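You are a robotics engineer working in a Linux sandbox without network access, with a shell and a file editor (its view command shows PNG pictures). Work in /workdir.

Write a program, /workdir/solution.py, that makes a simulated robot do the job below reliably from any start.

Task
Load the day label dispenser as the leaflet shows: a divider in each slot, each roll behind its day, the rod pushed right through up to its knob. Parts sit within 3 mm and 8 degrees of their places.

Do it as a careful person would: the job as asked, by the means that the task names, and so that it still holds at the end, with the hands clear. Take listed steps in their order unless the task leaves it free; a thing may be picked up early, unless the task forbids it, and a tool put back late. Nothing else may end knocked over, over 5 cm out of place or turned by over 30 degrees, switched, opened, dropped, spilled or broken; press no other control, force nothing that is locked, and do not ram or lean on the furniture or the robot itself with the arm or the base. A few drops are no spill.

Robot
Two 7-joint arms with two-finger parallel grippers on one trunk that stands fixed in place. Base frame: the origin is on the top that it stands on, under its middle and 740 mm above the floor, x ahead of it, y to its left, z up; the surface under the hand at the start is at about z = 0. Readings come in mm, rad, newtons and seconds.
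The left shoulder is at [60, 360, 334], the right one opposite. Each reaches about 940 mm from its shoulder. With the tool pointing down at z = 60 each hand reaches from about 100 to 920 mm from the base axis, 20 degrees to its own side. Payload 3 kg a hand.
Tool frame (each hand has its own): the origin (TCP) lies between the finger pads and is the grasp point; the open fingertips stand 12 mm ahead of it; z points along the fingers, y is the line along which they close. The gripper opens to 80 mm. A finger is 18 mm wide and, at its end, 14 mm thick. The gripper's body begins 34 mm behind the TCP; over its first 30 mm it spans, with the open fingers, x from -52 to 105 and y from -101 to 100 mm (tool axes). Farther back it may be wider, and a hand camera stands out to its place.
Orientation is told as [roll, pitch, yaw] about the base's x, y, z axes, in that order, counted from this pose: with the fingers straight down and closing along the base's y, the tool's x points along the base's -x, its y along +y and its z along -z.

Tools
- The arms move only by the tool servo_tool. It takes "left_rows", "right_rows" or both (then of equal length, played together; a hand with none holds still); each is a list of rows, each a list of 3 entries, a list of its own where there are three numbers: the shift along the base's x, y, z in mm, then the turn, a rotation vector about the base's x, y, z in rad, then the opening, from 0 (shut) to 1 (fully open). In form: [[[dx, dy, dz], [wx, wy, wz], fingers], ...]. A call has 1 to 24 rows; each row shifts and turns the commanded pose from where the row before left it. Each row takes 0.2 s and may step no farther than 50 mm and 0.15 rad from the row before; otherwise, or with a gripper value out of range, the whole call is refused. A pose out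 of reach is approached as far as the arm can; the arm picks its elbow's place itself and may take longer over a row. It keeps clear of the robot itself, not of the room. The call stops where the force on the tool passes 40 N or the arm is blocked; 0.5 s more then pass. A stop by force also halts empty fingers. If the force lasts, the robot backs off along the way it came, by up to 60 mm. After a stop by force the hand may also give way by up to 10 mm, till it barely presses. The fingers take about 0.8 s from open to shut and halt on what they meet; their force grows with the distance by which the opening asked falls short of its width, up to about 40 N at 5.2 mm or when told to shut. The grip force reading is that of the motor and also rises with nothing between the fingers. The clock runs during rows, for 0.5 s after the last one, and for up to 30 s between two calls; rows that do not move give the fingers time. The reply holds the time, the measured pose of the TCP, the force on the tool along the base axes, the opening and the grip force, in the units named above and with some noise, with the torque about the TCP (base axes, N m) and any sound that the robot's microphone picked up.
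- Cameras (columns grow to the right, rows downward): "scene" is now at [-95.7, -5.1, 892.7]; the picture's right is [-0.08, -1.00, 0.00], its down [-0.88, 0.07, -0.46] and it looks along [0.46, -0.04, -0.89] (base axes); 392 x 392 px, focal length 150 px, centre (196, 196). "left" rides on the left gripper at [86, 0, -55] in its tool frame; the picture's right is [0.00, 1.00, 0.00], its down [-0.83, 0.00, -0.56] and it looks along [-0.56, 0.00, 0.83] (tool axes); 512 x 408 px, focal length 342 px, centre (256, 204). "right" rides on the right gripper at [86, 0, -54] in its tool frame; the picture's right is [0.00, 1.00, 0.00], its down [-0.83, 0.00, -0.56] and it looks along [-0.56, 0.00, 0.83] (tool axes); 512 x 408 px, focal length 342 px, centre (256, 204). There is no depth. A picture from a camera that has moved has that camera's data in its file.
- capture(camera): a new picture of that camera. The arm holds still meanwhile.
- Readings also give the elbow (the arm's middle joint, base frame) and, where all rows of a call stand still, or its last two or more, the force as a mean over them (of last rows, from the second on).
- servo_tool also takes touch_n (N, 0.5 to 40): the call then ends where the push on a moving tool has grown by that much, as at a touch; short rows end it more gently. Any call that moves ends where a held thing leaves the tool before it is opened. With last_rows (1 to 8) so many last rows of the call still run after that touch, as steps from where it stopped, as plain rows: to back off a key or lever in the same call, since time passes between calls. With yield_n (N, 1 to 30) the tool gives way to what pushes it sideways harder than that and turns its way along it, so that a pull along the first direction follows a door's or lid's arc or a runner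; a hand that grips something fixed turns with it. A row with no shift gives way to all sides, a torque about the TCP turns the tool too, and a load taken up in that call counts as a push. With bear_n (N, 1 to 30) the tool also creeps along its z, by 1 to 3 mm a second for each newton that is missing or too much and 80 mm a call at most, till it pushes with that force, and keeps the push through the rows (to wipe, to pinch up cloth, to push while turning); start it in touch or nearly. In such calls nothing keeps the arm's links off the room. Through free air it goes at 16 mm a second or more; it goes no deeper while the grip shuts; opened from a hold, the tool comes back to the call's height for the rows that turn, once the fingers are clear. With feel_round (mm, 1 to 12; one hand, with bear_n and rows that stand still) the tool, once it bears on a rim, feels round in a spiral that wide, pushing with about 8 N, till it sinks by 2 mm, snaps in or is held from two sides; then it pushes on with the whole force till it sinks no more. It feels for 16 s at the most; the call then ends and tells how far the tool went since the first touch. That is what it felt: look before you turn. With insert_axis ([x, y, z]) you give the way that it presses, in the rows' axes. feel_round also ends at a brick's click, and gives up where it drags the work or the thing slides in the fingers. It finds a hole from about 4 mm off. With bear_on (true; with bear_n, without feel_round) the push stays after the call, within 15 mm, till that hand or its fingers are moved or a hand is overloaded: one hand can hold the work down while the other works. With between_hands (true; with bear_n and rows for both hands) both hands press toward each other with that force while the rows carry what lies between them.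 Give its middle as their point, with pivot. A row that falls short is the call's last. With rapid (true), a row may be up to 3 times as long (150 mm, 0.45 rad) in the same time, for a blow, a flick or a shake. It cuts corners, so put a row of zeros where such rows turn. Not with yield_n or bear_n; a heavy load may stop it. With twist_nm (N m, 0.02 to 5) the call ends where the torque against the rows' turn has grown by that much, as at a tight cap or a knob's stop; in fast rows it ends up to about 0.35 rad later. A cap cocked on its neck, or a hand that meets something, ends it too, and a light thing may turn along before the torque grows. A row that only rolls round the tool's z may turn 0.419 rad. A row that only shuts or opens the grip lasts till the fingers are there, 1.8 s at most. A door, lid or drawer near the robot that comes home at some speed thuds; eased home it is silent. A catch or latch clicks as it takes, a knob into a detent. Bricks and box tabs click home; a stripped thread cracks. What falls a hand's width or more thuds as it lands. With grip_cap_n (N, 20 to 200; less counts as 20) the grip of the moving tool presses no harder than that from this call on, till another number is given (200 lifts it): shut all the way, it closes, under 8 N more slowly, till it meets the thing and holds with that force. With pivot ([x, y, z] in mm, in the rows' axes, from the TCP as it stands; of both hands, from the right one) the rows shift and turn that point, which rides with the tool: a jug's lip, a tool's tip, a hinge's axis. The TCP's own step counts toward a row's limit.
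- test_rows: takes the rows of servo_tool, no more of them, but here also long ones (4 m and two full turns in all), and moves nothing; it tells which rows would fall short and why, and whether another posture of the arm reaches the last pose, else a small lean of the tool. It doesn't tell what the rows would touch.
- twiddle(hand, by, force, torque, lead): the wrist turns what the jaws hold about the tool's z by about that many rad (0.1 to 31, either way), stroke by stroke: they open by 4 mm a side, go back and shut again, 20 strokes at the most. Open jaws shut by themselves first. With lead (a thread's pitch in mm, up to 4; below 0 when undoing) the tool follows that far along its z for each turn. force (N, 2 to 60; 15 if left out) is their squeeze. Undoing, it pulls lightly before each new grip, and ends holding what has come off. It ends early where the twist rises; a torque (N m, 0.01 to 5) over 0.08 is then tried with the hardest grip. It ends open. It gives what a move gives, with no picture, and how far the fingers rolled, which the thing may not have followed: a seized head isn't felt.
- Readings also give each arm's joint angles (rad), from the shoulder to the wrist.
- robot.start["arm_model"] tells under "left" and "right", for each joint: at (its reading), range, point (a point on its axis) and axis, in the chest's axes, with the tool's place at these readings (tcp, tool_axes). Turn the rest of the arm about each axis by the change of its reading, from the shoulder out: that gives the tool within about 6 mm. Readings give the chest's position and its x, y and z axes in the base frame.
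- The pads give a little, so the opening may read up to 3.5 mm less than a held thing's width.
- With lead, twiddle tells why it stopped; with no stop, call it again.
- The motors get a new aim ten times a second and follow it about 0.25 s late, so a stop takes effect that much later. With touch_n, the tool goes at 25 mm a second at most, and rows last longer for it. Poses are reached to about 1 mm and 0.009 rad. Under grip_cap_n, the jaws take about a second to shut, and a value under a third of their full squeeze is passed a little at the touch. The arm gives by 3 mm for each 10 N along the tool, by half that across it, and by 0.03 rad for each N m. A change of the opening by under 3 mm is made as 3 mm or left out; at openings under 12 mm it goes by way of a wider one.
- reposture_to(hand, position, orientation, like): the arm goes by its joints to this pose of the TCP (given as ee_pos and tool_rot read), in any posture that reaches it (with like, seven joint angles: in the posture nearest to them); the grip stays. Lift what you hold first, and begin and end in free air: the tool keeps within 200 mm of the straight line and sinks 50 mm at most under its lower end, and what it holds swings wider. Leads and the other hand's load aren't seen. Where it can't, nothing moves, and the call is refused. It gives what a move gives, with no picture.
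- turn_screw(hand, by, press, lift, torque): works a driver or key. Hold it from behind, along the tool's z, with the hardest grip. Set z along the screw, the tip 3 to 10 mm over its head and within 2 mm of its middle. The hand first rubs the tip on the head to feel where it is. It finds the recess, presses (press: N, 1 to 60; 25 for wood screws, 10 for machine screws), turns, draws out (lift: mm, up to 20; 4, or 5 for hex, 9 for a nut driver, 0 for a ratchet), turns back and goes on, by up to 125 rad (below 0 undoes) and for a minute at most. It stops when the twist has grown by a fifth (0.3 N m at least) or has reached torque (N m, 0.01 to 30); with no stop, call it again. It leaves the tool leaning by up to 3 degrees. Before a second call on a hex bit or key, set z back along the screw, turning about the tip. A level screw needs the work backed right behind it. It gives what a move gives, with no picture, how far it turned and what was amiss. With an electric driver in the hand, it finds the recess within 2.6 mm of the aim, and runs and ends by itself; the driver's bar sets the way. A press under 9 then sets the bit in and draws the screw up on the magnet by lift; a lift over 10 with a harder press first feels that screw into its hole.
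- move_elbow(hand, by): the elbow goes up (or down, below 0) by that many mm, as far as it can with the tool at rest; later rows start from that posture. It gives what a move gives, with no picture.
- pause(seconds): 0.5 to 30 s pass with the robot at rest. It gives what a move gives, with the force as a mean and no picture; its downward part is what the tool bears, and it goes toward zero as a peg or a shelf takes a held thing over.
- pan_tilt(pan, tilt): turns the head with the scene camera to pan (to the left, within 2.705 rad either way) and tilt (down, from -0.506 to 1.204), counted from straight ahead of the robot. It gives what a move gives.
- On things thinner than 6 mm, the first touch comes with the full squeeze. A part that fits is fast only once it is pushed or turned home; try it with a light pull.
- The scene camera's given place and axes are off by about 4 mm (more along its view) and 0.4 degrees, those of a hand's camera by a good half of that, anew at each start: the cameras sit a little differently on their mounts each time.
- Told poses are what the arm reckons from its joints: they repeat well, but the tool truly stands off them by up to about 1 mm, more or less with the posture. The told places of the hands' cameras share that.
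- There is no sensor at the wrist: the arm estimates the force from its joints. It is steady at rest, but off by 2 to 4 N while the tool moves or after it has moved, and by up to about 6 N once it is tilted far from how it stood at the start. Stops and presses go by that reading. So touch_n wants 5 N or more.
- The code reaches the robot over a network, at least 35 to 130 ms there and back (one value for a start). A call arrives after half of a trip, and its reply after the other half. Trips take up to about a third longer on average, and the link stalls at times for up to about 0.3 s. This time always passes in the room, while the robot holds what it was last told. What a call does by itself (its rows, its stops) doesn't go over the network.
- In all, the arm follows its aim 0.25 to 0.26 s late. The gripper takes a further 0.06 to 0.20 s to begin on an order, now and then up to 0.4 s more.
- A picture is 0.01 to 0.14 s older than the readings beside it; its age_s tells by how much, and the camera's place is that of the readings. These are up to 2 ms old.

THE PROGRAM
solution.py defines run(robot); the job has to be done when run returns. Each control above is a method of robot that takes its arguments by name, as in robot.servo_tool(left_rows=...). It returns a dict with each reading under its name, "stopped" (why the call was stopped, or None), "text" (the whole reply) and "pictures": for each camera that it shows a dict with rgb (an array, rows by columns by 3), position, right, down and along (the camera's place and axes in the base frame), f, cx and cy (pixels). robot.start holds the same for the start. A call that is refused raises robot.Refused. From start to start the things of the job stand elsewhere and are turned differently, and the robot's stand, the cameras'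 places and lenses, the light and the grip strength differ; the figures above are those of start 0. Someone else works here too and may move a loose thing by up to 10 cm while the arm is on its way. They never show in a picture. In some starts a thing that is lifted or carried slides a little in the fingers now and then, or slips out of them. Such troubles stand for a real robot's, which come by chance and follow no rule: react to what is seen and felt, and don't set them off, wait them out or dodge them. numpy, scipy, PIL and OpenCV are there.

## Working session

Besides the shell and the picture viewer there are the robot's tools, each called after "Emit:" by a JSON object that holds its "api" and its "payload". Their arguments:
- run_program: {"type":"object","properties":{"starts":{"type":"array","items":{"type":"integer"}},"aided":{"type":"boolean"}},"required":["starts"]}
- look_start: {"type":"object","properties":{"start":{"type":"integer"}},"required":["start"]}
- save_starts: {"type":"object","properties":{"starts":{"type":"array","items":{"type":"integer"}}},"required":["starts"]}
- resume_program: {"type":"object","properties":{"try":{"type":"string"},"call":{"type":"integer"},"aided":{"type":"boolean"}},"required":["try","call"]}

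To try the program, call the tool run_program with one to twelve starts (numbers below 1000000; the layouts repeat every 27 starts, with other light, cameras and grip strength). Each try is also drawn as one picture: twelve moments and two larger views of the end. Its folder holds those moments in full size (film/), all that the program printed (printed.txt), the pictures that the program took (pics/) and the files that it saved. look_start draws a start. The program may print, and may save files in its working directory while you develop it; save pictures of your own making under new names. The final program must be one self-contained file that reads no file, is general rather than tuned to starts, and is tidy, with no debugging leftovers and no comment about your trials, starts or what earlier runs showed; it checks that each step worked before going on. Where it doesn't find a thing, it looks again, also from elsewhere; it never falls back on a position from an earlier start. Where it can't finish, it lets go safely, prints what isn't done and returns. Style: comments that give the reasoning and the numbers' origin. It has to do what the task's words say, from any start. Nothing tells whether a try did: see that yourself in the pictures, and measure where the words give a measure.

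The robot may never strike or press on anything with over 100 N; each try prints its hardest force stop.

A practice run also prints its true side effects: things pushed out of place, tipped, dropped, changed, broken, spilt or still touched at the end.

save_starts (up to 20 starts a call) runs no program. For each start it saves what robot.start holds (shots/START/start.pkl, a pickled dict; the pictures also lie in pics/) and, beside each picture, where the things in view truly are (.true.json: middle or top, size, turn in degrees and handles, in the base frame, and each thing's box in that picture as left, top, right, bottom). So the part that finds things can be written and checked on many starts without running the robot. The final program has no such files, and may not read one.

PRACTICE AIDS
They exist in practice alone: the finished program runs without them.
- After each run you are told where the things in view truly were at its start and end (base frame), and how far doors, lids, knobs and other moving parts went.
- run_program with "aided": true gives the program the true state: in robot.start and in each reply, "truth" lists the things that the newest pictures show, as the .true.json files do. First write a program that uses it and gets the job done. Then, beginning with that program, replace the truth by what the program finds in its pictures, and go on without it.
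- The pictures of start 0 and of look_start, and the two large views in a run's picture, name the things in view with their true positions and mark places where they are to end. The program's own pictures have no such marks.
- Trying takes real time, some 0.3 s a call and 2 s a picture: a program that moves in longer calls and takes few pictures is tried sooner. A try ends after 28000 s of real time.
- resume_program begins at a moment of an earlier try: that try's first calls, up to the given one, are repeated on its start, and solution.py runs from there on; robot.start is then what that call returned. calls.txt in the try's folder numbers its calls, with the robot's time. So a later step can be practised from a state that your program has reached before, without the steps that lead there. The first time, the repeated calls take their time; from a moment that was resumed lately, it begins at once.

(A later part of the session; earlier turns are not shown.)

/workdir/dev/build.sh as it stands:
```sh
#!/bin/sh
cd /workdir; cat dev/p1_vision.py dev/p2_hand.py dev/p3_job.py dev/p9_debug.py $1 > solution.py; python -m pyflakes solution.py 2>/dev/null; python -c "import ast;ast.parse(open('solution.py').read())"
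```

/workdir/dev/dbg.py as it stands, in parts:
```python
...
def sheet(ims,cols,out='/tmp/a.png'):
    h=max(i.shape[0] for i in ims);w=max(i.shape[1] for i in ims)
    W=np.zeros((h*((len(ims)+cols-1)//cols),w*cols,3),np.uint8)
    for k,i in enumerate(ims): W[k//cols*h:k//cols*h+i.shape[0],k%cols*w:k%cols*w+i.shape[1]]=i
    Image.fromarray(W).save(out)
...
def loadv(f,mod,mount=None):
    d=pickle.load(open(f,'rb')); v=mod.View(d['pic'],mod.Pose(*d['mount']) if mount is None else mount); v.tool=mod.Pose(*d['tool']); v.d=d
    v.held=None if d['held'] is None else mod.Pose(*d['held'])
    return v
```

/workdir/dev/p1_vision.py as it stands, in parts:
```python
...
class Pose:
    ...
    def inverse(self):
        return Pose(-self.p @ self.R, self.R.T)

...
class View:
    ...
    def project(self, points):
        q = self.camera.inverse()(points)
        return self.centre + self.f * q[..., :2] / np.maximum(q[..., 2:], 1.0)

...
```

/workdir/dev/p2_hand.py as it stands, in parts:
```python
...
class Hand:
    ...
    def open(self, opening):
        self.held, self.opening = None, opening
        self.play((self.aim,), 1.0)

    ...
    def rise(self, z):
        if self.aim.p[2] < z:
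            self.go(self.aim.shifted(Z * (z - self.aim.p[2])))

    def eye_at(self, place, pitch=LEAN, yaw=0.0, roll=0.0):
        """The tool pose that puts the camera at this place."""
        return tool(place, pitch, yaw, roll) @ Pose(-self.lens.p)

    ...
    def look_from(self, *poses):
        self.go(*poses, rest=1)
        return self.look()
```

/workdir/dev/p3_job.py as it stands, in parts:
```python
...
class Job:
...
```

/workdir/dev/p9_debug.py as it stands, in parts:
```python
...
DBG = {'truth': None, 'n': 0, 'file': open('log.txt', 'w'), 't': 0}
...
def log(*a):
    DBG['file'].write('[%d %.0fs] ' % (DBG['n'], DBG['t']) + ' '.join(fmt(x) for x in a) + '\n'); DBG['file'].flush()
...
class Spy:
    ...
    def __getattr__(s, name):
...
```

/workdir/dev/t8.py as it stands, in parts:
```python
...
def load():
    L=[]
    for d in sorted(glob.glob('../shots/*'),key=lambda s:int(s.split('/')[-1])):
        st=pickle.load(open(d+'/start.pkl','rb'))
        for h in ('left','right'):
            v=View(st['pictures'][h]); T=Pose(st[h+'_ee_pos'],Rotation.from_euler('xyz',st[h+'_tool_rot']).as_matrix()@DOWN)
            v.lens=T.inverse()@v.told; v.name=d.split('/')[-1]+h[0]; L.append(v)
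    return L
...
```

Emit:
{"api": "run_program", "payload": {"starts": [6,9,18], "aided": true}}

```text
start 6: the program ran to its end; ended at 382 s after 294 calls; force stops 0; side effects: none; picture: runs/014_start6/film.png
truly, at the start (base frame, mm): day label dispenser middle [291.0, -86.0, 33.0], turned -105.0 degrees; monday label roll middle [357.0, 198.0, 31.0], turned -90.0 degrees; tuesday label roll middle [232.0, 186.0, 31.0], turned -90.0 degrees; wednesday label roll middle [232.0, 302.0, 31.0], turned -90.0 degrees; thursday label roll middle [357.0, 136.0, 31.0], turned -90.0 degrees; friday label roll middle [232.0, 244.0, 31.0], turned -90.0 degrees; saturday label roll middle [357.0, 260.0, 31.0], turned -90.0 degrees; sunday label roll middle [232.0, 128.0, 31.0], turned -90.0 degrees; roll divider middle [232.0, -345.0, 36.0], turned -90.0 degrees; dispenser rod middle [327.0, -470.0, 18.0], turned -180.0 degrees; day label leaflet middle [598.0, -75.0, 133.0], turned -90.0 degrees; black divider tray middle [327.0, -395.0, 10.0], turned -90.0 degrees; white roll tray middle [327.0, 215.0, 6.0], turned -90.0 degrees
truly, at the end (base frame, mm): day label dispenser middle [291.0, -86.0, 33.0], turned -105.0 degrees; monday label roll middle [325.0, 8.0, 45.0], turned -106.0 degrees; tuesday label roll middle [315.0, -22.0, 45.0], turned -106.0 degrees; wednesday label roll middle [306.0, -55.0, 45.0], turned -105.0 degrees; thursday label roll middle [299.0, -88.0, 45.0], turned -105.0 degrees; friday label roll middle [291.0, -120.0, 45.0], turned -106.0 degrees; saturday label roll middle [280.0, -150.0, 45.0], turned -105.0 degrees; sunday label roll middle [275.0, -183.0, 45.0], turned -105.0 degrees; roll divider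 middle [296.0, -104.0, 37.0], turned -105.0 degrees; roll divider middle [286.0, -136.0, 37.0], turned -105.0 degrees; roll divider middle [278.0, -168.0, 37.0], turned -106.0 degrees; roll divider middle [312.0, -40.0, 37.0], turned -105.0 degrees; roll divider middle [304.0, -72.0, 37.0], turned -105.0 degrees; dispenser rod middle [297.0, -95.0, 44.0], turned -105.0 degrees; black divider tray middle [327.0, -397.0, 10.0], turned -90.0 degrees; white roll tray middle [327.0, 215.0, 6.0], turned -90.0 degrees

start 9: the program ran to its end; ended at 362 s after 271 calls; force stops 0; side effects: dots rod is still touched; picture: runs/014_start9/film.png
truly, at the start (base frame, mm): day label dispenser middle [377.0, -100.0, 33.0], turned -98.0 degrees; monday label roll middle [357.0, 198.0, 31.0], turned -90.0 degrees; tuesday label roll middle [232.0, 186.0, 31.0], turned -90.0 degrees; wednesday label roll middle [232.0, 302.0, 31.0], turned -90.0 degrees; thursday label roll middle [357.0, 136.0, 31.0], turned -90.0 degrees; friday label roll middle [232.0, 244.0, 31.0], turned -90.0 degrees; saturday label roll middle [357.0, 260.0, 31.0], turned -90.0 degrees; sunday label roll middle [232.0, 128.0, 31.0], turned -90.0 degrees; roll divider middle [232.0, -345.0, 36.0], turned -90.0 degrees; roll divider middle [232.0, -395.0, 36.0], turned -90.0 degrees; roll divider middle [347.0, -395.0, 36.0], turned -90.0 degrees; dispenser rod middle [265.0, -518.0, 17.0], turned 43.0 degrees; day label leaflet middle [597.0, -90.0, 133.0], turned -90.0 degrees; black divider tray middle [327.0, -395.0, 10.0], turned -90.0 degrees; white roll tray middle [327.0, 215.0, 6.0], turned -90.0 degrees
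truly, at the end (base frame, mm): day label dispenser middle [377.0, -100.0, 33.0], turned -98.0 degrees; monday label roll middle [396.0, 0.0, 45.0], turned -98.0 degrees; tuesday label roll middle [394.0, -34.0, 45.0], turned -97.0 degrees; wednesday label roll middle [391.0, -66.0, 45.0], turned -98.0 degrees; thursday label roll middle [387.0, -99.0, 45.0], turned -98.0 degrees; friday label roll middle [382.0, -134.0, 45.0], turned -97.0 degrees; saturday label roll middle [375.0, -164.0, 45.0], turned -98.0 degrees; sunday label roll middle [373.0, -199.0, 45.0], turned -97.0 degrees; roll divider middle [382.0, -117.0, 37.0], turned -98.0 degrees; roll divider middle [378.0, -150.0, 37.0], turned -97.0 degrees; roll divider middle [374.0, -182.0, 37.0], turned -97.0 degrees; roll divider middle [391.0, -51.0, 37.0], turned -98.0 degrees; roll divider middle [387.0, -84.0, 37.0], turned -98.0 degrees; dispenser rod middle [347.0, -379.0, 43.0], turned -98.0 degrees; black divider tray middle [327.0, -395.0, 10.0], turned -90.0 degrees; day label leaflet middle [597.0, -90.0, 133.0], turned -90.0 degrees
rod: the left hand didn't get where it was sent
Not done: the left hand didn't get where it was sent ['rod']

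start 18: the program ran to its end; ended at 187 s after 154 calls; force stops 0; side effects: none; picture: runs/014_start18/film.png
truly, at the start (base frame, mm): day label dispenser middle [358.0, -74.0, 33.0], turned -88.0 degrees; monday label roll middle [357.0, 198.0, 31.0], turned -90.0 degrees; tuesday label roll middle [232.0, 186.0, 31.0], turned -90.0 degrees; wednesday label roll middle [234.0, 313.0, 31.0], turned -18.0 degrees; thursday label roll middle [357.0, 136.0, 31.0], turned -90.0 degrees; friday label roll middle [232.0, 244.0, 31.0], turned -90.0 degrees; saturday label roll middle [357.0, 260.0, 31.0], turned -90.0 degrees; sunday label roll middle [232.0, 128.0, 31.0], turned -90.0 degrees; roll divider middle [232.0, -295.0, 36.0], turned -90.0 degrees; roll divider middle [232.0, -345.0, 36.0], turned -90.0 degrees; roll divider middle [347.0, -345.0, 36.0], turned -90.0 degrees; roll divider middle [347.0, -395.0, 36.0], turned -90.0 degrees; dispenser rod middle [339.0, -518.0, 17.0], turned 160.0 degrees; day label leaflet middle [597.0, -90.0, 133.0], turned -90.0 degrees; black divider tray middle [327.0, -395.0, 10.0], turned -90.0 degrees; white roll tray middle [327.0, 215.0, 6.0], turned -90.0 degrees
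truly, at the end (base frame, mm): day label dispenser middle [358.0, -74.0, 33.0], turned -88.0 degrees; monday label roll middle [364.0, 25.0, 45.0], turned -88.0 degrees; tuesday label roll middle [367.0, -8.0, 45.0], turned -88.0 degrees; wednesday label roll middle [234.0, 313.0, 31.0], turned -18.0 degrees; thursday label roll middle [357.0, 136.0, 31.0], turned -90.0 degrees; friday label roll middle [232.0, 244.0, 31.0], turned -90.0 degrees; saturday label roll middle [357.0, 260.0, 31.0], turned -90.0 degrees; sunday label roll middle [232.0, 128.0, 31.0], turned -90.0 degrees; roll divider middle [366.0, -90.0, 37.0], turned -88.0 degrees; roll divider middle [364.0, 9.0, 37.0], turned -88.0 degrees; roll divider middle [365.0, -24.0, 37.0], turned -88.0 degrees; roll divider middle [365.0, -57.0, 37.0], turned -88.0 degrees; dispenser rod middle [339.0, -519.0, 17.0], turned 160.0 degrees; white roll tray middle [327.0, 215.0, 6.0], turned -90.0 degrees; black divider tray middle [327.0, -396.0, 10.0], turned -90.0 degrees
Wednesday roll: the left hand didn't get where it was sent
Not done: the left hand didn't get where it was sent ['Wednesday roll', 'Thursday roll', 'Friday roll', 'Saturday roll', 'Sunday roll', 'rod']
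```

```bash
cd /workdir; python - <<'E'
import json,glob
nom={'monday':(357,198),'tuesday':(232,186),'wednesday':(232,302),'thursday':(357,136),'friday':(232,244),'saturday':(357,260),'sunday':(232,128)}
for s in range(27):
    T={}
    for f in glob.glob('shots/%d/pics/*.true.json'%s):
        d=json.load(open(f)); d=d if isinstance(d,list) else d.get('things',d)
        for t in d: T[(t['name'],tuple(t.get('centre') or t.get('middle') or ()))]=t
    out=[];nd=0;nr=0
    for (n,c),t in T.items():
        k=n.split()[0]
        if k in nom:
            nr+=1
            if tuple(c[:2])!=nom[k] or t['yaw']!=-90 or t.get('tilt'): out.append((k,c,t['yaw'],t.get('tilt')))
        elif n=='roll divider':
            nd+=1
            if c[0] not in (232,347) or c[1] not in (-295,-345,-395) or t['yaw']!=-90: out.append((n,c,t['yaw'],t.get('tilt')))
        elif 'tray' in n and tuple(c[:2]) not in ((327,215),(327,-395)): out.append((n,c,t['yaw']))
    print(s,nr,nd,out)
E
for s in 6 9 18; do echo; grep -v 'dispenser <' runs/014_start$s/log.txt | grep -v TRUE| cut -c1-190 | tail -$([ $s = 6 ] && echo 42 || echo 9); done
```

```text
0 7 3 [('monday', (351.0, 199.0, 31.0), -90.0, 0), ('tuesday', (226.0, 187.0, 31.0), -90.0, 0), ('wednesday', (225.0, 303.0, 31.0), -90.0, 0), ('thursday', (351.0, 137.0, 31.0), -90.0, 0), ('friday', (226.0, 245.0, 31.0), -90.0, 0), ('saturday', (351.0, 261.0, 31.0), -90.0, 0), ('sunday', (226.0, 129.0, 31.0), -90.0, 0), ('white roll tray', (321.0, 216.0, 6.0), -90.0)]
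1 7 6 []
2 7 5 []
3 7 5 []
4 7 5 []
5 7 6 []
6 7 1 []
7 7 6 []
8 7 6 []
9 7 3 []
10 7 6 []
11 7 2 [('monday', (357.0, 298.0, 31.0), -90.0, 0), ('tuesday', (232.0, 286.0, 31.0), -90.0, 0), ('wednesday', (232.0, 402.0, 31.0), -90.0, 0), ('thursday', (357.0, 236.0, 31.0), -90.0, 0), ('friday', (232.0, 344.0, 31.0), -90.0, 0), ('saturday', (357.0, 360.0, 31.0), -90.0, 0), ('sunday', (232.0, 228.0, 31.0), -90.0, 0), ('white roll tray', (327.0, 315.0, 6.0), -90.0), ('black divider tray', (327.0, -295.0, 10.0), -90.0)]
12 7 6 []
13 7 3 [('monday', (336.0, 202.0, 31.0), -91.0, 0), ('tuesday', (211.0, 193.0, 31.0), -91.0, 0), ('wednesday', (213.0, 309.0, 31.0), -91.0, 0), ('thursday', (335.0, 140.0, 31.0), -91.0, 0), ('friday', (212.0, 251.0, 31.0), -91.0, 0), ('saturday', (338.0, 264.0, 31.0), -91.0, 0), ('sunday', (210.0, 135.0, 31.0), -91.0, 0)]
14 7 6 []
15 7 3 [('monday', (340.0, 301.0, 31.0), -92.0, 0), ('tuesday', (215.0, 293.0, 31.0), -92.0, 0), ('wednesday', (218.0, 409.0, 31.0), -92.0, 0), ('thursday', (339.0, 239.0, 31.0), -92.0, 0), ('friday', (217.0, 351.0, 31.0), -92.0, 0), ('saturday', (342.0, 363.0, 31.0), -92.0, 0), ('sunday', (214.0, 235.0, 31.0), -92.0, 0), ('roll divider', (232.0, -245.0, 36.0), -90.0, 0), ('white roll tray', (311.0, 319.0, 6.0), -92.0)]
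16 7 3 []
17 7 6 [('saturday', (355.0, 277.0, 31.0), 52.0, 0)]
18 7 4 [('wednesday', (234.0, 313.0, 31.0), -18.0, 0)]
19 7 2 [('monday', (357.0, 298.0, 31.0), -90.0, 0), ('tuesday', (232.0, 286.0, 31.0), -90.0, 0), ('wednesday', (232.0, 402.0, 31.0), -90.0, 0), ('thursday', (357.0, 236.0, 31.0), -90.0, 0), ('friday', (232.0, 344.0, 31.0), -90.0, 0), ('saturday', (357.0, 360.0, 31.0), -90.0, 0), ('sunday', (232.0, 228.0, 31.0), -90.0, 0), ('roll divider', (232.0, -245.0, 36.0), -90.0, 0), ('white roll tray', (327.0, 315.0, 6.0), -90.0), ('black divider tray', (327.0, -295.0, 10.0), -90.0)]
20 7 6 []
21 7 1 [('saturday', (355.0, 274.0, 31.0), -91.0, 16)]
22 7 5 []
23 7 6 []
24 7 4 []
25 7 6 []
26 7 6 []

[209 264s]    ! ['stopped in row 8 (left hand): the force on the tool changed by as much as was asked; the c'] [1.0, -2.0, -0.3] [303.1, -124.3, 82.3]
[210 265s] roll in 4 2.45
[214 268s]    off left [-0.3 -0.4  0.1] [-0.001  0.002  0.002]
[214 268s] roll seat 4 <[ 0.6  -0.45  0.  ] [ 0.    0.   -0.26]> 0.72
[217 272s]    off left [ 0.2 -0.2  0. ] [-0.002  0.005  0.   ]
[219 274s]    off left [ 0.5 -0.4 -0.3] [0.    0.003 0.004]
[219 274s] take <[358.41 260.01  30.5 ] [0.  0.  0.2]> 0.80
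[226 284s]    off left [ 0.8 -0.7  0.1] [-0.004 -0.001  0.   ]
[226 284s] held <[-2.08 -0.21  2.15] [0. 0. 0.]> 0.74
[228 287s] roll in 5 2.03
[232 291s]    off left [ 1.1  0.2 -0.2] [-0.003  0.005  0.003]
[232 291s] roll seat 5 <[-0.44 -0.18  0.  ] [0.   0.   0.21]> 0.77
[235 295s]    off left [ 0.8  0.8 -0.1] [-0.003 -0.001  0.   ]
[237 297s]    off left [1.  0.5 0.1] [-0.     0.005  0.001]
[237 297s] take <[233.45 127.73  30.5 ] [0.   0.   0.18]> 0.91
[244 307s]    off left [ 0.9  0.7 -0. ] [-0.005 -0.002  0.002]
[244 307s] held <[-2.1   0.71  2.08] [0. 0. 0.]> 0.66
[246 310s] roll in 6 1.16
[250 313s]    off left [ 0.6  0.7 -0.2] [-0.004  0.005  0.004]
[250 313s] roll seat 6 <[1.99 0.84 0.  ] [0.   0.   0.21]> 0.86
[254 320s]    off right [-0.4 -0.1  1. ] [-0.003  0.006 -0.001]
[256 323s]    off right [-0.5 -0.6  0.4] [-0.004  0.003 -0.007]
[256 323s] rod guess <[ 467.95 -471.54   18.  ] [ -0.  -0. -90.]> 7.95
[258 324s]    off right [-0.8 -0.9  0.8] [-0.004  0.003 -0.008]
[260 326s]    off right [-0.8 -0.6  0.7] [ 0.002  0.002 -0.006]
[260 326s] rod <[ 467.42 -472.79   20.54] [  0.62  -0.62 -90.27]> 7.97 0.68
[262 326s]    test right hand would fall short: row 12, 13 (row 12: joint 4 at its end (1 is at the shoulder); short by 76.0 mm and 0.0 rad; another posture of the arm r
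[263 326s]    test right hand would fall short: row 12, 13 (row 12: joint 4 at its end (1 is at the shoulder); short by 45.0 mm and 0.0 rad; another posture of the arm r
[264 326s]    test right hand would fall short: row 12, 13 (row 12: the arm would meet the robot's body; short by 21.0 mm and 0.0 rad; another posture of the arm reaches
[265 326s]    test right hand would fall short: row 12, 13 (row 12: the arm would meet the robot's body; short by 14.0 mm and 0.0 rad; another posture of the arm reaches
[266 326s]    test right hand would fall short: row 12, 13 (row 12: the arm would meet the robot's body; short by 5.0 mm and 0.0 rad; another posture of the arm reaches 
[267 326s] rod plan 0.00 1 0.62 -0.00
[275 346s]    off left [ 0.6  0.5 -0.3] [-0.003  0.004  0.   ]
[277 348s]    off left [-0.4  1.6 -0.5] [-0.004 -0.003 -0.001]
[277 348s] held rod <[ 0.   -0.01  0.  ] [-0.54 -0.    0.39]> <[-0.33 -0.51 -2.33] [-0.97 -0.    0.52]> 8.05 0.74
[280 351s]    off left [ 0.4  1.3 -0.5] [-0.003  0.002 -0.002]
[282 353s]    off left [-0.4  1.6 -0.4] [ 0.001 -0.     0.002]
[282 353s] held rod <[ 1.17 -0.01  1.63] [ 0.54  0.   -0.39]> <[ 0.03 -0.02  0.21] [ 0.02  0.   -0.01]> 8.00 0.77
[285 362s] rod in 2.00
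[289 372s]    ! ['stopped in row 24 (right hand): the force on the tool changed by as much as was asked; the'] [2.3, -0.7, -0.2] [261.2, -240.8, 46.1]
[290 374s]    ! ['stopped in row 1 (right hand): the force on the tool changed by as much as was asked; the '] [1.7, -1.0, -1.0] [261.7, -240.2, 47.3]
[290 374s] rod pushed 2.60

[254 335s]    off right [-0.8  0.4  0.2] [ 0.006 -0.001  0.004]
[254 335s] rod guess <[ 160.66 -612.71   18.  ] [  0.   0. 133.]> 6.31
[256 337s]    off right [-0.3  0.9  1. ] [ 0.006 -0.001  0.004]
[258 338s]    off right [-0.8  1.   0.1] [ 0.006 -0.002  0.004]
[258 338s] rod <[ 160.58 -613.6    14.51] [ -0.43  -0.99 133.15]> 6.50 0.73
[259 338s]    test right hand would fall short: row 2, 3, 4 (row 2: the arm would meet the robot's body; short by 3.0 mm and 0.105 rad; another posture of the arm reache
[261 338s] rod plan 0.00 -1 0.00 0.75
[263 345s]    ! ['stopped in row 5 (right hand): the force on the tool changed by as much as was asked; the '] [0.6, -1.1, 0.0] [286.1, -495.0, 31.0]
[270 360s]    off left [-0.6 -0.2 -1.6] [ 0.002 -0.     0.003]

[135 164s]    off left [ 0.7 -0.8 -0. ] [-0.003  0.002  0.004]
[137 166s]    off left [ 0.6 -0.2 -0.6] [0.003 0.001 0.006]
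[137 166s] take <[232.51 186.23  30.5 ] [ 0.    0.   -0.01]> 0.91
[144 174s]    off left [ 0.5 -0.2 -0.9] [-0.001  0.003  0.001]
[144 174s] held <[-1.42 -0.19  2.8 ] [0. 0. 0.]> 0.85
[146 177s] roll in 1 2.28
[150 181s]    off left [ 0.8 -0.4 -0.4] [-0.001 -0.003  0.002]
[150 181s] roll seat 1 <[ 2.63 -0.31  0.  ] [0.   0.   0.23]> 0.81
[153 184s]    off left [ 0.  -0.3 -0.8] [0.002 0.001 0.005]
```

```bash
cd /workdir/dev; cat >> p9_debug.py <<'E'
# ---- practice only: let go of a carried part at a random moment
DROP = {'p': 0.0, 'span': (0.3, 8.5), 'at': None, 'rng': None, 'kinds': 'drx', 'max': 99, 'n': 0}
_grasp = Hand.grasp
def grasp(self, *a, **k):
    ok = _grasp(self, *a, **k); DROP['at'] = None
    kind = 'd' if self.width < 5 else 'x' if self.width < 12 else 'r' if self.width < 30 else 'o'
    if DROP['rng'] is None: DROP['rng'] = np.random.default_rng(int(abs(self.mount.p[0]) * 1e5) + DROP.get('seed', 0))
    if ok and kind in DROP['kinds'] and DROP['n'] < DROP['max'] and DROP['rng'].random() < DROP['p']:
        DROP['at'] = DBG['t'] + DROP['rng'].uniform(*DROP['span']); DROP['hand'] = self
    return ok
Hand.grasp = grasp
def servo_tool(s, **kw):
    call = Spy.__getattr__(s, 'servo_tool'); h = DROP.get('hand')
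    if DROP['at'] is not None and h.held is not None and h.name + '_rows' in kw:
        rows = kw[h.name + '_rows']; k = max(0, int((DROP['at'] - DBG['t']) / 0.2))
        if k < len(rows):
            DROP['at'] = None; DROP['n'] += 1
            rows = [list(r) for r in rows[:k + 2]]
            for r in rows[k:]: r[2] = (h.width + 12) / 80
            r = call(**{**kw, h.name + '_rows': rows + [[[0, 0, 0], [0, 0, 0], rows[-1][2]]] * 2}); log('INJECTED DROP at', np.array(r[h.name + '_ee_pos']))
            return call(**{h.name + '_rows': [[[0, 0, 0], [0, 0, 0], 0]]})
    return call(**kw)
Spy.servo_tool = servo_tool
E
cat > e_drop.py <<'E'
OFF = 9
DROP.update(p=0.6)
def attempt(self, name, step, *a):
    if name == 'rod': return
    try: step(*a)
    except Slipped:
        hand = DROP['hand']; hand.rise(200)
        before = {tuple(t['centre']) for t in DBG['truth']}
        key = 'roll divider' if 'divider' in name else name.split()[0].lower()
        v = hand.look_from(hand.eye_at((300, hand.aim.p[1], 430), 0.45))
        c = [t for t in DBG['truth'] if t['name'].startswith(key) and tuple(t['centre']) not in before | SEEN and (key != 'roll divider' or t['centre'][2] not in (36, 37) or t['tilt'])]
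        for t in c:
            SEEN.add(tuple(t['centre']))
            log('FELL', name, t['centre'], 'D', self.dispenser.inverse()(t['centre']).round(), t['yaw'], t['tilt'], t['foot_top_z'])
            for s in (-45, 45):
                try: hand.look_from(hand.eye_at((max(t['centre'][0], 215), t['centre'][1] + s, 225)))
                except Trouble: pass
        if not c: log('FELL', name, 'home or unseen')
    except Trouble as t:
        log('TROUBLE', name, t)
        for hand in (self.left, self.right):
            if hand.held is not None: hand.open(hand.width + 12)
            hand.rise(200)
SEEN = set()
Job.attempt = attempt
E
./build.sh dev/e_drop.py
```

```text
(no output)
```

Emit:
{"api": "run_program", "payload": {"starts": [2,3,7,12], "aided": true}}

```text
start 2: the program ran to its end; ended at 284 s after 232 calls; force stops 0; side effects: none; picture: runs/015_start2/film.png
truly, at the start (base frame, mm): day label dispenser middle [304.0, -99.0, 33.0], turned -94.0 degrees; monday label roll middle [357.0, 198.0, 31.0], turned -90.0 degrees; tuesday label roll middle [232.0, 186.0, 31.0], turned -90.0 degrees; wednesday label roll middle [232.0, 302.0, 31.0], turned -90.0 degrees; thursday label roll middle [357.0, 136.0, 31.0], turned -90.0 degrees; friday label roll middle [232.0, 244.0, 31.0], turned -90.0 degrees; saturday label roll middle [357.0, 260.0, 31.0], turned -90.0 degrees; sunday label roll middle [232.0, 128.0, 31.0], turned -90.0 degrees; roll divider middle [232.0, -295.0, 36.0], turned -90.0 degrees; roll divider middle [232.0, -345.0, 36.0], turned -90.0 degrees; roll divider middle [232.0, -395.0, 36.0], turned -90.0 degrees; roll divider middle [347.0, -345.0, 36.0], turned -90.0 degrees; roll divider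 middle [347.0, -395.0, 36.0], turned -90.0 degrees; dispenser rod middle [327.0, -470.0, 18.0], turned 180.0 degrees; day label leaflet middle [597.0, -90.0, 133.0], turned -90.0 degrees; black divider tray middle [327.0, -395.0, 10.0], turned -90.0 degrees
truly, at the end (base frame, mm): day label dispenser middle [304.0, -99.0, 33.0], turned -94.0 degrees; monday label roll middle [322.0, -1.0, 45.0], turned -93.0 degrees; tuesday label roll middle [97.0, 78.0, 27.0], turned -105.0 degrees; wednesday label roll middle [317.0, -66.0, 45.0], turned -94.0 degrees; thursday label roll middle [339.0, 50.0, 27.0], turned -92.0 degrees; friday label roll middle [311.0, -133.0, 45.0], turned -94.0 degrees; saturday label roll middle [305.0, -164.0, 45.0], turned -94.0 degrees; sunday label roll middle [193.0, 58.0, 20.0], turned 90.0 degrees; roll divider middle [233.0, -216.0, 15.0], turned 169.0 degrees; roll divider middle [308.0, -149.0, 37.0], turned -94.0 degrees; roll divider middle [306.0, -181.0, 37.0], turned -94.0 degrees; roll divider middle [318.0, -17.0, 37.0], turned -94.0 degrees; roll divider middle [315.0, -50.0, 37.0], turned -94.0 degrees; roll divider middle [313.0, -83.0, 37.0], turned -94.0 degrees; dispenser rod middle [327.0, -470.0, 18.0], turned -180.0 degrees; black divider tray middle [327.0, -395.0, 10.0], turned -90.0 degrees

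start 3: the program ran to its end; ended at 263 s after 208 calls; force stops 0; side effects: none; picture: runs/015_start3/film.png
truly, at the start (base frame, mm): day label dispenser middle [324.0, -90.0, 33.0], turned -72.0 degrees; monday label roll middle [357.0, 198.0, 31.0], turned -90.0 degrees; tuesday label roll middle [232.0, 186.0, 31.0], turned -90.0 degrees; wednesday label roll middle [232.0, 302.0, 31.0], turned -90.0 degrees; thursday label roll middle [357.0, 136.0, 31.0], turned -90.0 degrees; friday label roll middle [232.0, 244.0, 31.0], turned -90.0 degrees; saturday label roll middle [357.0, 260.0, 31.0], turned -90.0 degrees; sunday label roll middle [232.0, 128.0, 31.0], turned -90.0 degrees; roll divider middle [232.0, -295.0, 36.0], turned -90.0 degrees; roll divider middle [232.0, -345.0, 36.0], turned -90.0 degrees; roll divider middle [232.0, -395.0, 36.0], turned -90.0 degrees; roll divider middle [347.0, -345.0, 36.0], turned -90.0 degrees; roll divider middle [347.0, -395.0, 36.0], turned -90.0 degrees; dispenser rod middle [327.0, -470.0, 18.0], turned 180.0 degrees; day label leaflet middle [597.0, -90.0, 133.0], turned -90.0 degrees; white roll tray middle [327.0, 215.0, 6.0], turned -90.0 degrees
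truly, at the end (base frame, mm): day label dispenser middle [324.0, -90.0, 33.0], turned -72.0 degrees; monday label roll middle [303.0, 6.0, 45.0], turned -72.0 degrees; tuesday label roll middle [312.0, -27.0, 45.0], turned -72.0 degrees; wednesday label roll middle [319.0, -57.0, 45.0], turned -72.0 degrees; thursday label roll middle [331.0, -86.0, 45.0], turned -73.0 degrees; friday label roll middle [339.0, -118.0, 45.0], turned -72.0 degrees; saturday label roll middle [357.0, 260.0, 31.0], turned -90.0 degrees; sunday label roll middle [232.0, 128.0, 31.0], turned -90.0 degrees; roll divider middle [260.0, -206.0, 2.0], turned 166.0 degrees; roll divider middle [232.0, -396.0, 36.0], turned -90.0 degrees; roll divider middle [349.0, -233.0, 25.0], turned -90.0 degrees; dispenser rod middle [327.0, -471.0, 18.0], turned -180.0 degrees; black divider tray middle [327.0, -396.0, 10.0], turned -90.0 degrees; white roll tray middle [327.0, 215.0, 6.0], turned -90.0 degrees

start 7: the program ran to its end; ended at 305 s after 234 calls; force stops 0; side effects: none; picture: runs/015_start7/film.png
truly, at the start (base frame, mm): day label dispenser middle [300.0, -98.0, 33.0], turned -84.0 degrees; monday label roll middle [357.0, 198.0, 31.0], turned -90.0 degrees; tuesday label roll middle [232.0, 186.0, 31.0], turned -90.0 degrees; wednesday label roll middle [232.0, 302.0, 31.0], turned -90.0 degrees; thursday label roll middle [357.0, 136.0, 31.0], turned -90.0 degrees; friday label roll middle [232.0, 244.0, 31.0], turned -90.0 degrees; saturday label roll middle [357.0, 260.0, 31.0], turned -90.0 degrees; sunday label roll middle [232.0, 128.0, 31.0], turned -90.0 degrees; roll divider middle [232.0, -295.0, 36.0], turned -90.0 degrees; roll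 divider middle [232.0, -345.0, 36.0], turned -90.0 degrees; roll divider middle [232.0, -395.0, 36.0], turned -90.0 degrees; roll divider middle [347.0, -295.0, 36.0], turned -90.0 degrees; roll divider middle [347.0, -345.0, 36.0], turned -90.0 degrees; roll divider middle [347.0, -395.0, 36.0], turned -90.0 degrees; dispenser rod middle [327.0, -470.0, 18.0], turned 180.0 degrees; day label leaflet middle [597.0, -90.0, 133.0], turned -90.0 degrees
truly, at the end (base frame, mm): day label dispenser middle [361.0, -82.0, 33.0], turned -84.0 degrees; monday label roll middle [356.0, 19.0, 45.0], turned -84.0 degrees; tuesday label roll middle [363.0, -15.0, 45.0], turned -84.0 degrees; wednesday label roll middle [365.0, -49.0, 45.0], turned -84.0 degrees; thursday label roll middle [370.0, -80.0, 45.0], turned -84.0 degrees; friday label roll middle [371.0, -115.0, 45.0], turned -84.0 degrees; saturday label roll middle [378.0, -147.0, 45.0], turned -83.0 degrees; sunday label roll middle [380.0, -179.0, 45.0], turned -84.0 degrees; roll divider middle [374.0, -130.0, 37.0], turned -84.0 degrees; roll divider middle [378.0, -163.0, 37.0], turned -84.0 degrees; roll divider middle [232.0, -395.0, 36.0], turned -90.0 degrees; roll divider middle [358.0, 1.0, 48.0], turned -84.0 degrees; roll divider middle [367.0, -64.0, 37.0], turned -84.0 degrees; roll divider middle [370.0, -97.0, 37.0], turned -84.0 degrees; dispenser rod middle [327.0, -470.0, 18.0], turned -180.0 degrees; black divider tray middle [327.0, -395.0, 10.0], turned -90.0 degrees

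start 12: the program ran to its end; ended at 269 s after 219 calls; force stops 0; side effects: none; picture: runs/015_start12/film.png
truly, at the start (base frame, mm): day label dispenser middle [360.0, -76.0, 33.0], turned -88.0 degrees; monday label roll middle [357.0, 198.0, 31.0], turned -90.0 degrees; tuesday label roll middle [232.0, 186.0, 31.0], turned -90.0 degrees; wednesday label roll middle [232.0, 302.0, 31.0], turned -90.0 degrees; thursday label roll middle [357.0, 136.0, 31.0], turned -90.0 degrees; friday label roll middle [232.0, 244.0, 31.0], turned -90.0 degrees; saturday label roll middle [357.0, 260.0, 31.0], turned -90.0 degrees; sunday label roll middle [232.0, 128.0, 31.0], turned -90.0 degrees; roll divider middle [232.0, -295.0, 36.0], turned -90.0 degrees; roll divider middle [232.0, -345.0, 36.0], turned -90.0 degrees; roll divider middle [232.0, -395.0, 36.0], turned -90.0 degrees; roll divider middle [347.0, -295.0, 36.0], turned -90.0 degrees; roll divider middle [347.0, -345.0, 36.0], turned -90.0 degrees; roll divider middle [347.0, -395.0, 36.0], turned -90.0 degrees; dispenser rod middle [327.0, -470.0, 18.0], turned -180.0 degrees; day label leaflet middle [597.0, -90.0, 133.0], turned -90.0 degrees
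truly, at the end (base frame, mm): day label dispenser middle [360.0, -76.0, 33.0], turned -88.0 degrees; monday label roll middle [359.0, 87.0, 23.0], turned -90.0 degrees; tuesday label roll middle [369.0, -9.0, 45.0], turned -88.0 degrees; wednesday label roll middle [231.0, 302.0, 31.0], turned -88.0 degrees; thursday label roll middle [370.0, -76.0, 45.0], turned -88.0 degrees; friday label roll middle [367.0, -109.0, 45.0], turned -88.0 degrees; saturday label roll middle [359.0, 147.0, 31.0], turned -92.0 degrees; sunday label roll middle [370.0, -153.0, 46.0], turned -97.0 degrees; roll divider middle [369.0, -93.0, 37.0], turned -88.0 degrees; roll divider middle [369.0, -125.0, 37.0], turned -88.0 degrees; roll divider middle [256.0, -334.0, 17.0], turned 82.0 degrees; roll divider middle [366.0, 7.0, 37.0], turned -89.0 degrees; roll divider middle [367.0, -26.0, 37.0], turned -89.0 degrees; roll divider middle [368.0, -59.0, 37.0], turned -89.0 degrees; dispenser rod middle [327.0, -470.0, 18.0], turned 180.0 degrees; black divider tray middle [327.0, -395.0, 10.0], turned -90.0 degrees
```

```bash
cd /workdir; for s in 2 3 7 12; do echo == $s; grep -E "FELL|INJ|TROUBLE|thud|left the" runs/015_start$s/log.txt | cut -c1-150; done; grep -E "dispenser <" runs/015_start7/log.txt | awk '{print $1,$2,$4,$5}' | tr '\n' ';' | cut -c1-600
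cd dev; cat > fell.py <<'E'
import sys,re,glob,pickle,numpy as np
from dbg import sheet
ims=[]
for r in sys.argv[1:]:
    vs=sorted(glob.glob(r+'/v*.pkl'))
    for l in open(r+'/log.txt'):
        if 'FELL' in l and 'home' not in l:
            n=int(l[1:].split()[0]); f=[v for v in vs if int(v[-7:-4])>n][0]
            ims.append(pickle.load(open(f,'rb'))['pic']['rgb'][40:330,80:430][::-1,::-1])
sheet(ims,5)
E
python fell.py ../runs/015_start{2,3,7,12}
```

```text
== 2
[77 97s] INJECTED DROP at [ 263.  -223.3  134.8]
[81 101s] FELL divider 4 home or unseen
[146 182s] INJECTED DROP at [330.1 -34.1 126.1]
[150 186s] FELL Tuesday roll home or unseen
[178 219s] INJECTED DROP at [340.7 -22.2 125.9]
[182 223s] FELL Thursday roll home or unseen
[213 260s] INJECTED DROP at [ 319.  -165.5  101.7]
[217 264s] FELL Saturday roll home or unseen
[227 277s] INJECTED DROP at [263.4  45.5 129. ]
[231 280s] FELL Sunday roll home or unseen
== 3
[15 22s] INJECTED DROP at [ 329.3 -173.9  134.3]
[19 26s] FELL divider 1 home or unseen
[64 86s] INJECTED DROP at [ 231.7 -296.   134.9]
[68 90s] FELL divider 4 home or unseen
[81 106s] INJECTED DROP at [ 346.  -135.6   83.5]
[85 110s] FELL divider 5 home or unseen
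[97 128s] INJECTED DROP at [ 357.6 -167.2   97. ]
[101 132s] FELL divider 6 home or unseen
[168 213s] INJECTED DROP at [343.7 -84.8 118.7]
[172 217s] FELL Thursday roll home or unseen
[185 234s] INJECTED DROP at [ 357.9 -115.    79.1]
[189 239s] FELL Friday roll home or unseen
[197 249s] TROUBLE Saturday roll the fingers missed the part
[206 260s] TROUBLE Sunday roll the fingers missed the part
== 7
[17 26s] INJECTED DROP at [297.8 -15.   98.9]
[21 30s] FELL divider 1 home or unseen
[30 43s] INJECTED DROP at [ 346.  -344.3  134. ]
[34 47s] FELL divider 2 home or unseen
[124 166s] INJECTED DROP at [374.7  18.2  87.6]
[128 171s] FELL Monday roll home or unseen
[178 232s] INJECTED DROP at [383.5 -79.2 110.9]
[182 237s] FELL Thursday roll home or unseen
[213 277s] INJECTED DROP at [ 391.9 -145.2  104.7]
[217 281s] FELL Saturday roll home or unseen
[229 297s] INJECTED DROP at [ 394.1 -177.4  120.8]
[233 301s] FELL Sunday roll home or unseen
== 12
[105 134s] INJECTED DROP at [ 267.5 -327.4  134.4]
[109 138s] FELL divider 6 home or unseen
[120 152s] INJECTED DROP at [375.4  66.6 128.6]
[124 156s] FELL Monday roll home or unseen
[150 186s]    ! ['stopped in row 3 (left hand): the held thing left the tool; the commanded pose is now the '] [-1.0, 1.3, 0.5] [244.2, 302.8, 71.5]
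[153 189s] FELL Wednesday roll home or unseen
[200 243s] INJECTED DROP at [375.1  83.  128.6]
[204 247s] FELL Saturday roll home or unseen
[214 261s] INJECTED DROP at [ 384.1 -173.6  128.2]
[218 264s] FELL Sunday roll home or unseen
[16 24s] <[308.07 -97.14;[45 61s] <[368.49 -82.29;[47 63s] <[368.43 -82.12;[53 70s] <[368.44 -82.01;[65 87s] <[368.45 -82.07;[71 94s] <[368.57 -82.05;[83 110s] <[368.56 -81.95;[89 117s] <[368.31 -82.3;[101 135s] <[368.67 -81.96;[108 144s] <[368.39 -82.2;[121 162s] <[370.18 -81.63;[139 184s] <[370.53 -80.69;[146 192s] <[370.58 -80.77;[158 208s] <[370.3 -80.38;[164 216s] <[370.51 -80.46;[176 230s] <[370.49 -80.54;[193 251s] <[370.38 -80.53;[199 258s] <[370.47 -80.67;[211 274s] <[370.29 -80.64;[228 295s] <[370.37 -80.64;Traceback (most recent call last):
  File "/workdir/dev/fell.py", line 10, in <module>
    sheet(ims,5)
    ~~~~~^^^^^^^
  File "/workdir/dev/dbg.py", line 18, in sheet
    h=max(i.shape[0] for i in ims);w=max(i.shape[1] for i in ims)
ValueError: max() iterable argument is empty
```

View /tmp/a.png

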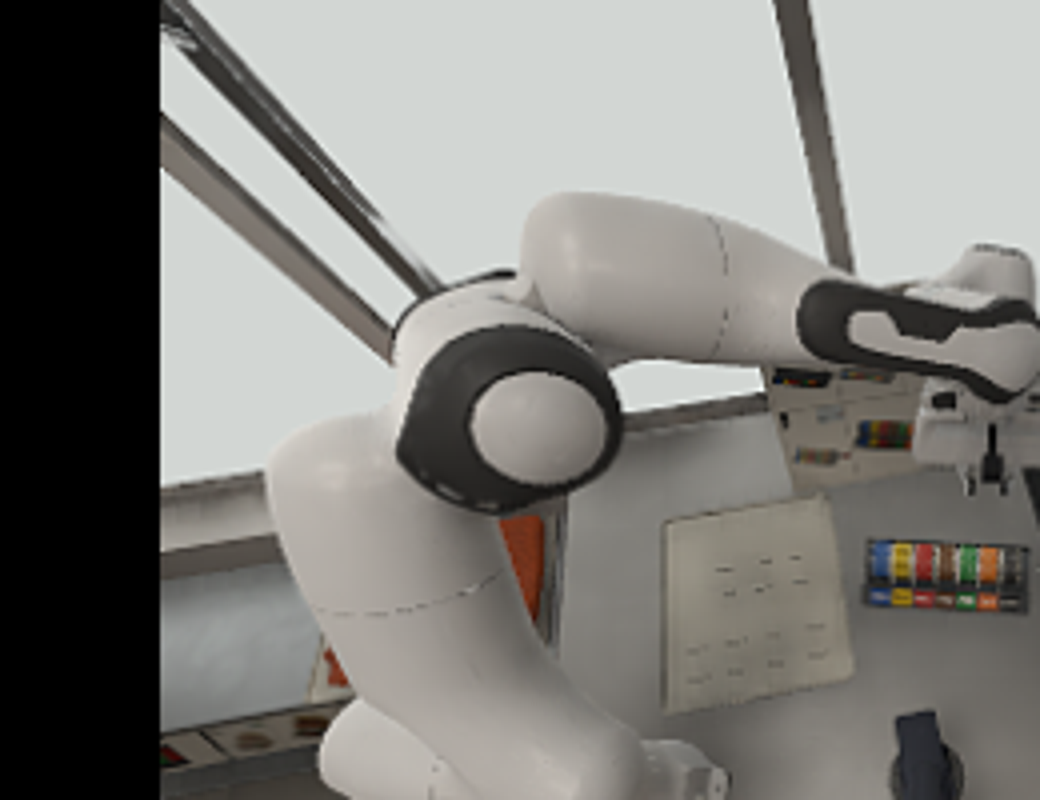

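```bash
cd /workdir/dev; cat > fell.py <<'E'
import sys,re,glob,pickle,numpy as np,cv2
import p1_vision as V
from dbg import sheet,loadv
ims=[]
for r in sys.argv[1:]:
    seen=set()
    for l in open(r+'/log.txt'):
        if 'FELL' in l:
            n=int(l[1:].split()[0]); v=loadv(r+'/v%03d.pkl'%n,V); name=l.split()[3].lower(); key='roll divider' if name=='divider' else name
            for t in v.d['truth']:
                c=tuple(t['centre'])
                if t['name'].startswith(key) and c not in seen and (name!='divider' or c[2] not in (36,37) or t['tilt']) and (c[2]!=45 or name=='divider'):
                    seen.add(c); print(len(ims),r[-7:],n,t['name'],c,t['yaw'],t['tilt'],t['foot_top_z'])
                    p=v.project(np.array(c)); ims.append(cv2.resize(cv2.getRectSubPix(v.d['pic']['rgb'],(150,150),tuple(p))[::-1,::-1],None,fx=2,fy=2,interpolation=cv2.INTER_CUBIC))
sheet(ims,5)
E
python fell.py ../runs/015_start{2,3,7,12}; grep -A8 "Friday roll home" ../runs/015_start3/log.txt | cut -c1-170
```

```text
0 _start2 81 roll divider (234.0, -216.0, 15.0) 169.0 102 [-8.0, 38.0]
1 _start2 150 tuesday label roll (97.0, 78.0, 27.0) -105.0 66 [-8.0, 62.0]
2 _start2 182 thursday label roll (339.0, 50.0, 27.0) -92.0 4 [-2.0, 56.0]
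3 _start2 231 sunday label roll (193.0, 58.0, 20.0) 90.0 86 [-1.0, 42.0]
4 _start3 19 roll divider (345.0, -227.0, 29.0) -80.0 28 [0.0, 58.0]
5 _start3 101 roll divider (260.0, -206.0, 2.0) 166.0 90 [0.0, 3.0]
6 _start3 101 roll divider (349.0, -233.0, 25.0) -90.0 41 [0.0, 50.0]
7 _start7 21 roll divider (358.0, 0.0, 48.0) -84.0 32 [4.0, 93.0]
8 start12 109 roll divider (256.0, -334.0, 17.0) 82.0 103 [6.0, 28.0]
9 start12 124 monday label roll (359.0, 87.0, 23.0) -90.0 75 [4.0, 43.0]
10 start12 153 wednesday label roll (231.0, 302.0, 31.0) -88.0 18 [-3.0, 64.0]
11 start12 204 saturday label roll (359.0, 147.0, 31.0) -92.0 11 [0.0, 62.0]
12 start12 218 sunday label roll (370.0, -153.0, 46.0) -97.0 38 [15.0, 77.0]
[189 239s] FELL Friday roll home or unseen
[193 243s] take <[357.85 260.03  30.5 ] [ 0.    0.   -0.01]> 0.74
[197 249s] TROUBLE Saturday roll the fingers missed the part
[202 254s] take <[232.8  128.05  30.5 ] [0.   0.   0.07]> 0.92
[206 260s] TROUBLE Sunday roll the fingers missed the part
[208 263s]   TRUE day label dispenser [-8.9  0.  33. ] 0.00 0
[208 263s]   TRUE monday label roll [ 0.7934 97.7908 45.    ] 0.00 0
[208 263s]   TRUE tuesday label roll [-0.8446 63.6248 45.    ] 0.00 18
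[208 263s]   TRUE wednesday label roll [-3.4577 32.93   45.    ] 0.00 12
```

View /tmp/a.png

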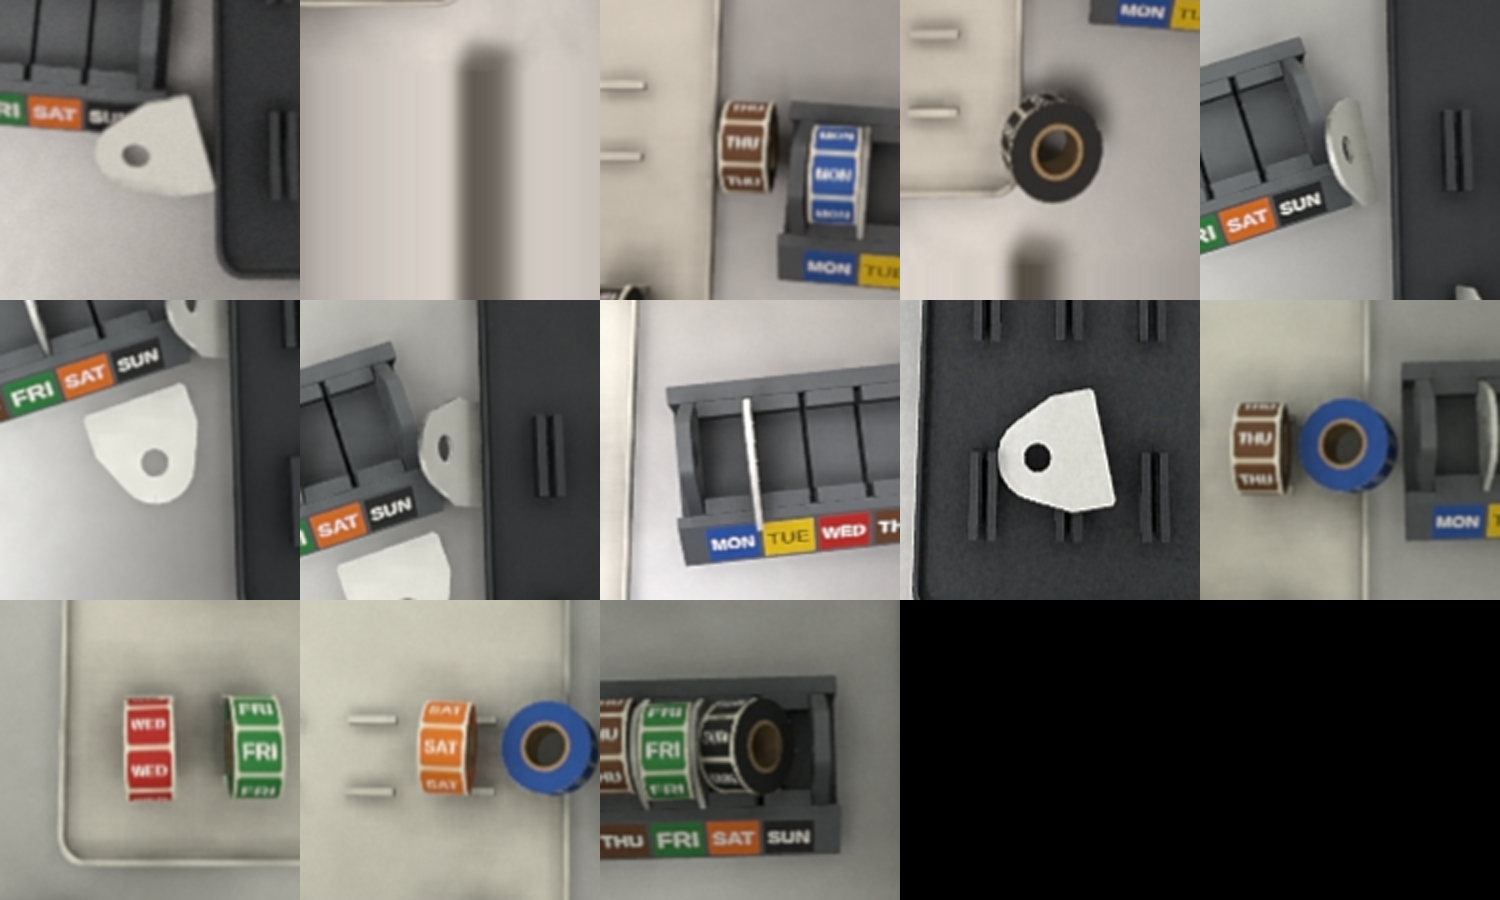

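```bash
cd /workdir; for r in 014_start6 014_start9 015_start2 015_start3 015_start7 015_start12; do echo $r; grep "roll seat" runs/$r/log.txt | sed 's/<\[/ /; s/\]/ /g' | awk '{printf "%s:(%s %s) ", $5,$6,$7}'; echo; grep "TRUE.*label roll" runs/$r/log.txt | sed 's/\[/ /g; s/\]/ /g' | awk 'BEGIN{k=0}{y=$8-(99-33*k); if($9==45) printf "%d:(%.1f %.1f) ", k,$7,y; k++}'; echo; done; grep "divider seat" runs/014_start{6,9,18}/log.txt runs/015_start7/log.txt| sed 's/<\[/ /; s/\]/ /g' | awk '{printf "(%s %s %s) ", $6,$8,$NF}'
```

```text
014_start6
0:(-2.73 -0.76) 1:(0.42 -0.15) 2:(2.53 -0.51) 3:(0.77 -0.6) 4:(0.6 -0.45) 5:(-0.44 -0.18) 6:(1.99 0.84) 
0:(-0.4 0.6) 1:(-2.3 2.0) 2:(-2.4 0.8) 3:(-0.7 0.1) 4:(-0.1 0.2) 5:(-3.0 1.3) 6:(0.8 1.2) 
014_start9
0:(-2.52 1.24) 1:(-2.47 0.76) 2:(2.71 -0.45) 3:(1.85 -0.48) 4:(2.36 -1.01) 5:(2.62 -0.91) 6:(1.6 -0.29) 
0:(-4.0 2.7) 1:(-1.3 1.7) 2:(0.2 2.6) 3:(0.9 2.4) 4:(0.8 0.0) 5:(-2.0 2.3) 6:(0.9 0.4) 
015_start2
0:(-0.3 0.34) 2:(2.18 0.72) 4:(1.28 -0.18) 
0:(2.2 0.0) 2:(1.8 0.8) 4:(0.5 -0.4) 5:(-3.4 1.2) 
015_start3
0:(2.62 -0.63) 1:(1.11 -2.26) 2:(-1.93 0.23) 
0:(0.8 -1.2) 1:(-0.8 -2.4) 2:(-3.5 -0.1) 3:(-1.0 1.6) 4:(-3.3 1.7) 
015_start7
1:(1.91 -0.1) 2:(-0.9 -1.01) 4:(0.48 -0.65) 
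0:(-3.3 2.0) 1:(0.1 0.4) 2:(-1.5 -0.6) 3:(0.3 1.0) 4:(-2.4 -0.9) 5:(1.2 -0.4) 6:(-0.1 0.5) 
015_start12
1:(2.56 0.82) 3:(1.78 -0.94) 4:(0.98 -0.27) 
1:(2.4 0.6) 3:(1.1 -0.3) 4:(-3.1 -0.2) 
(0.25 1.55 0.65) (-0.67 1.81 0.76) (0.08 2.35 0.66) (0.29 2.06 0.66) (-0.43 1.16 0.60) (0.09 1.63 0.66) (-0.15 1.31 0.70) (-0.5 0.65 0.76) (-0.3 0.96 0.67) (-0.47 0.93 0.62) (-0.5 1.26 0.68) (-0.39 1.06 0.58) (-0.35 1.13 0.73) (-0.12 1.44 0.71) (-0.44 1.34 0.64) (-0.38 1.36 0.62) (-0.58 1.12 0.59) (-0.45 1.6 0.75) (-0.37 1.67 0.77) (-0.3 1.8 0.84) (-0.34 0.98 0.59) (-0.39 1.79 0.59) 
```

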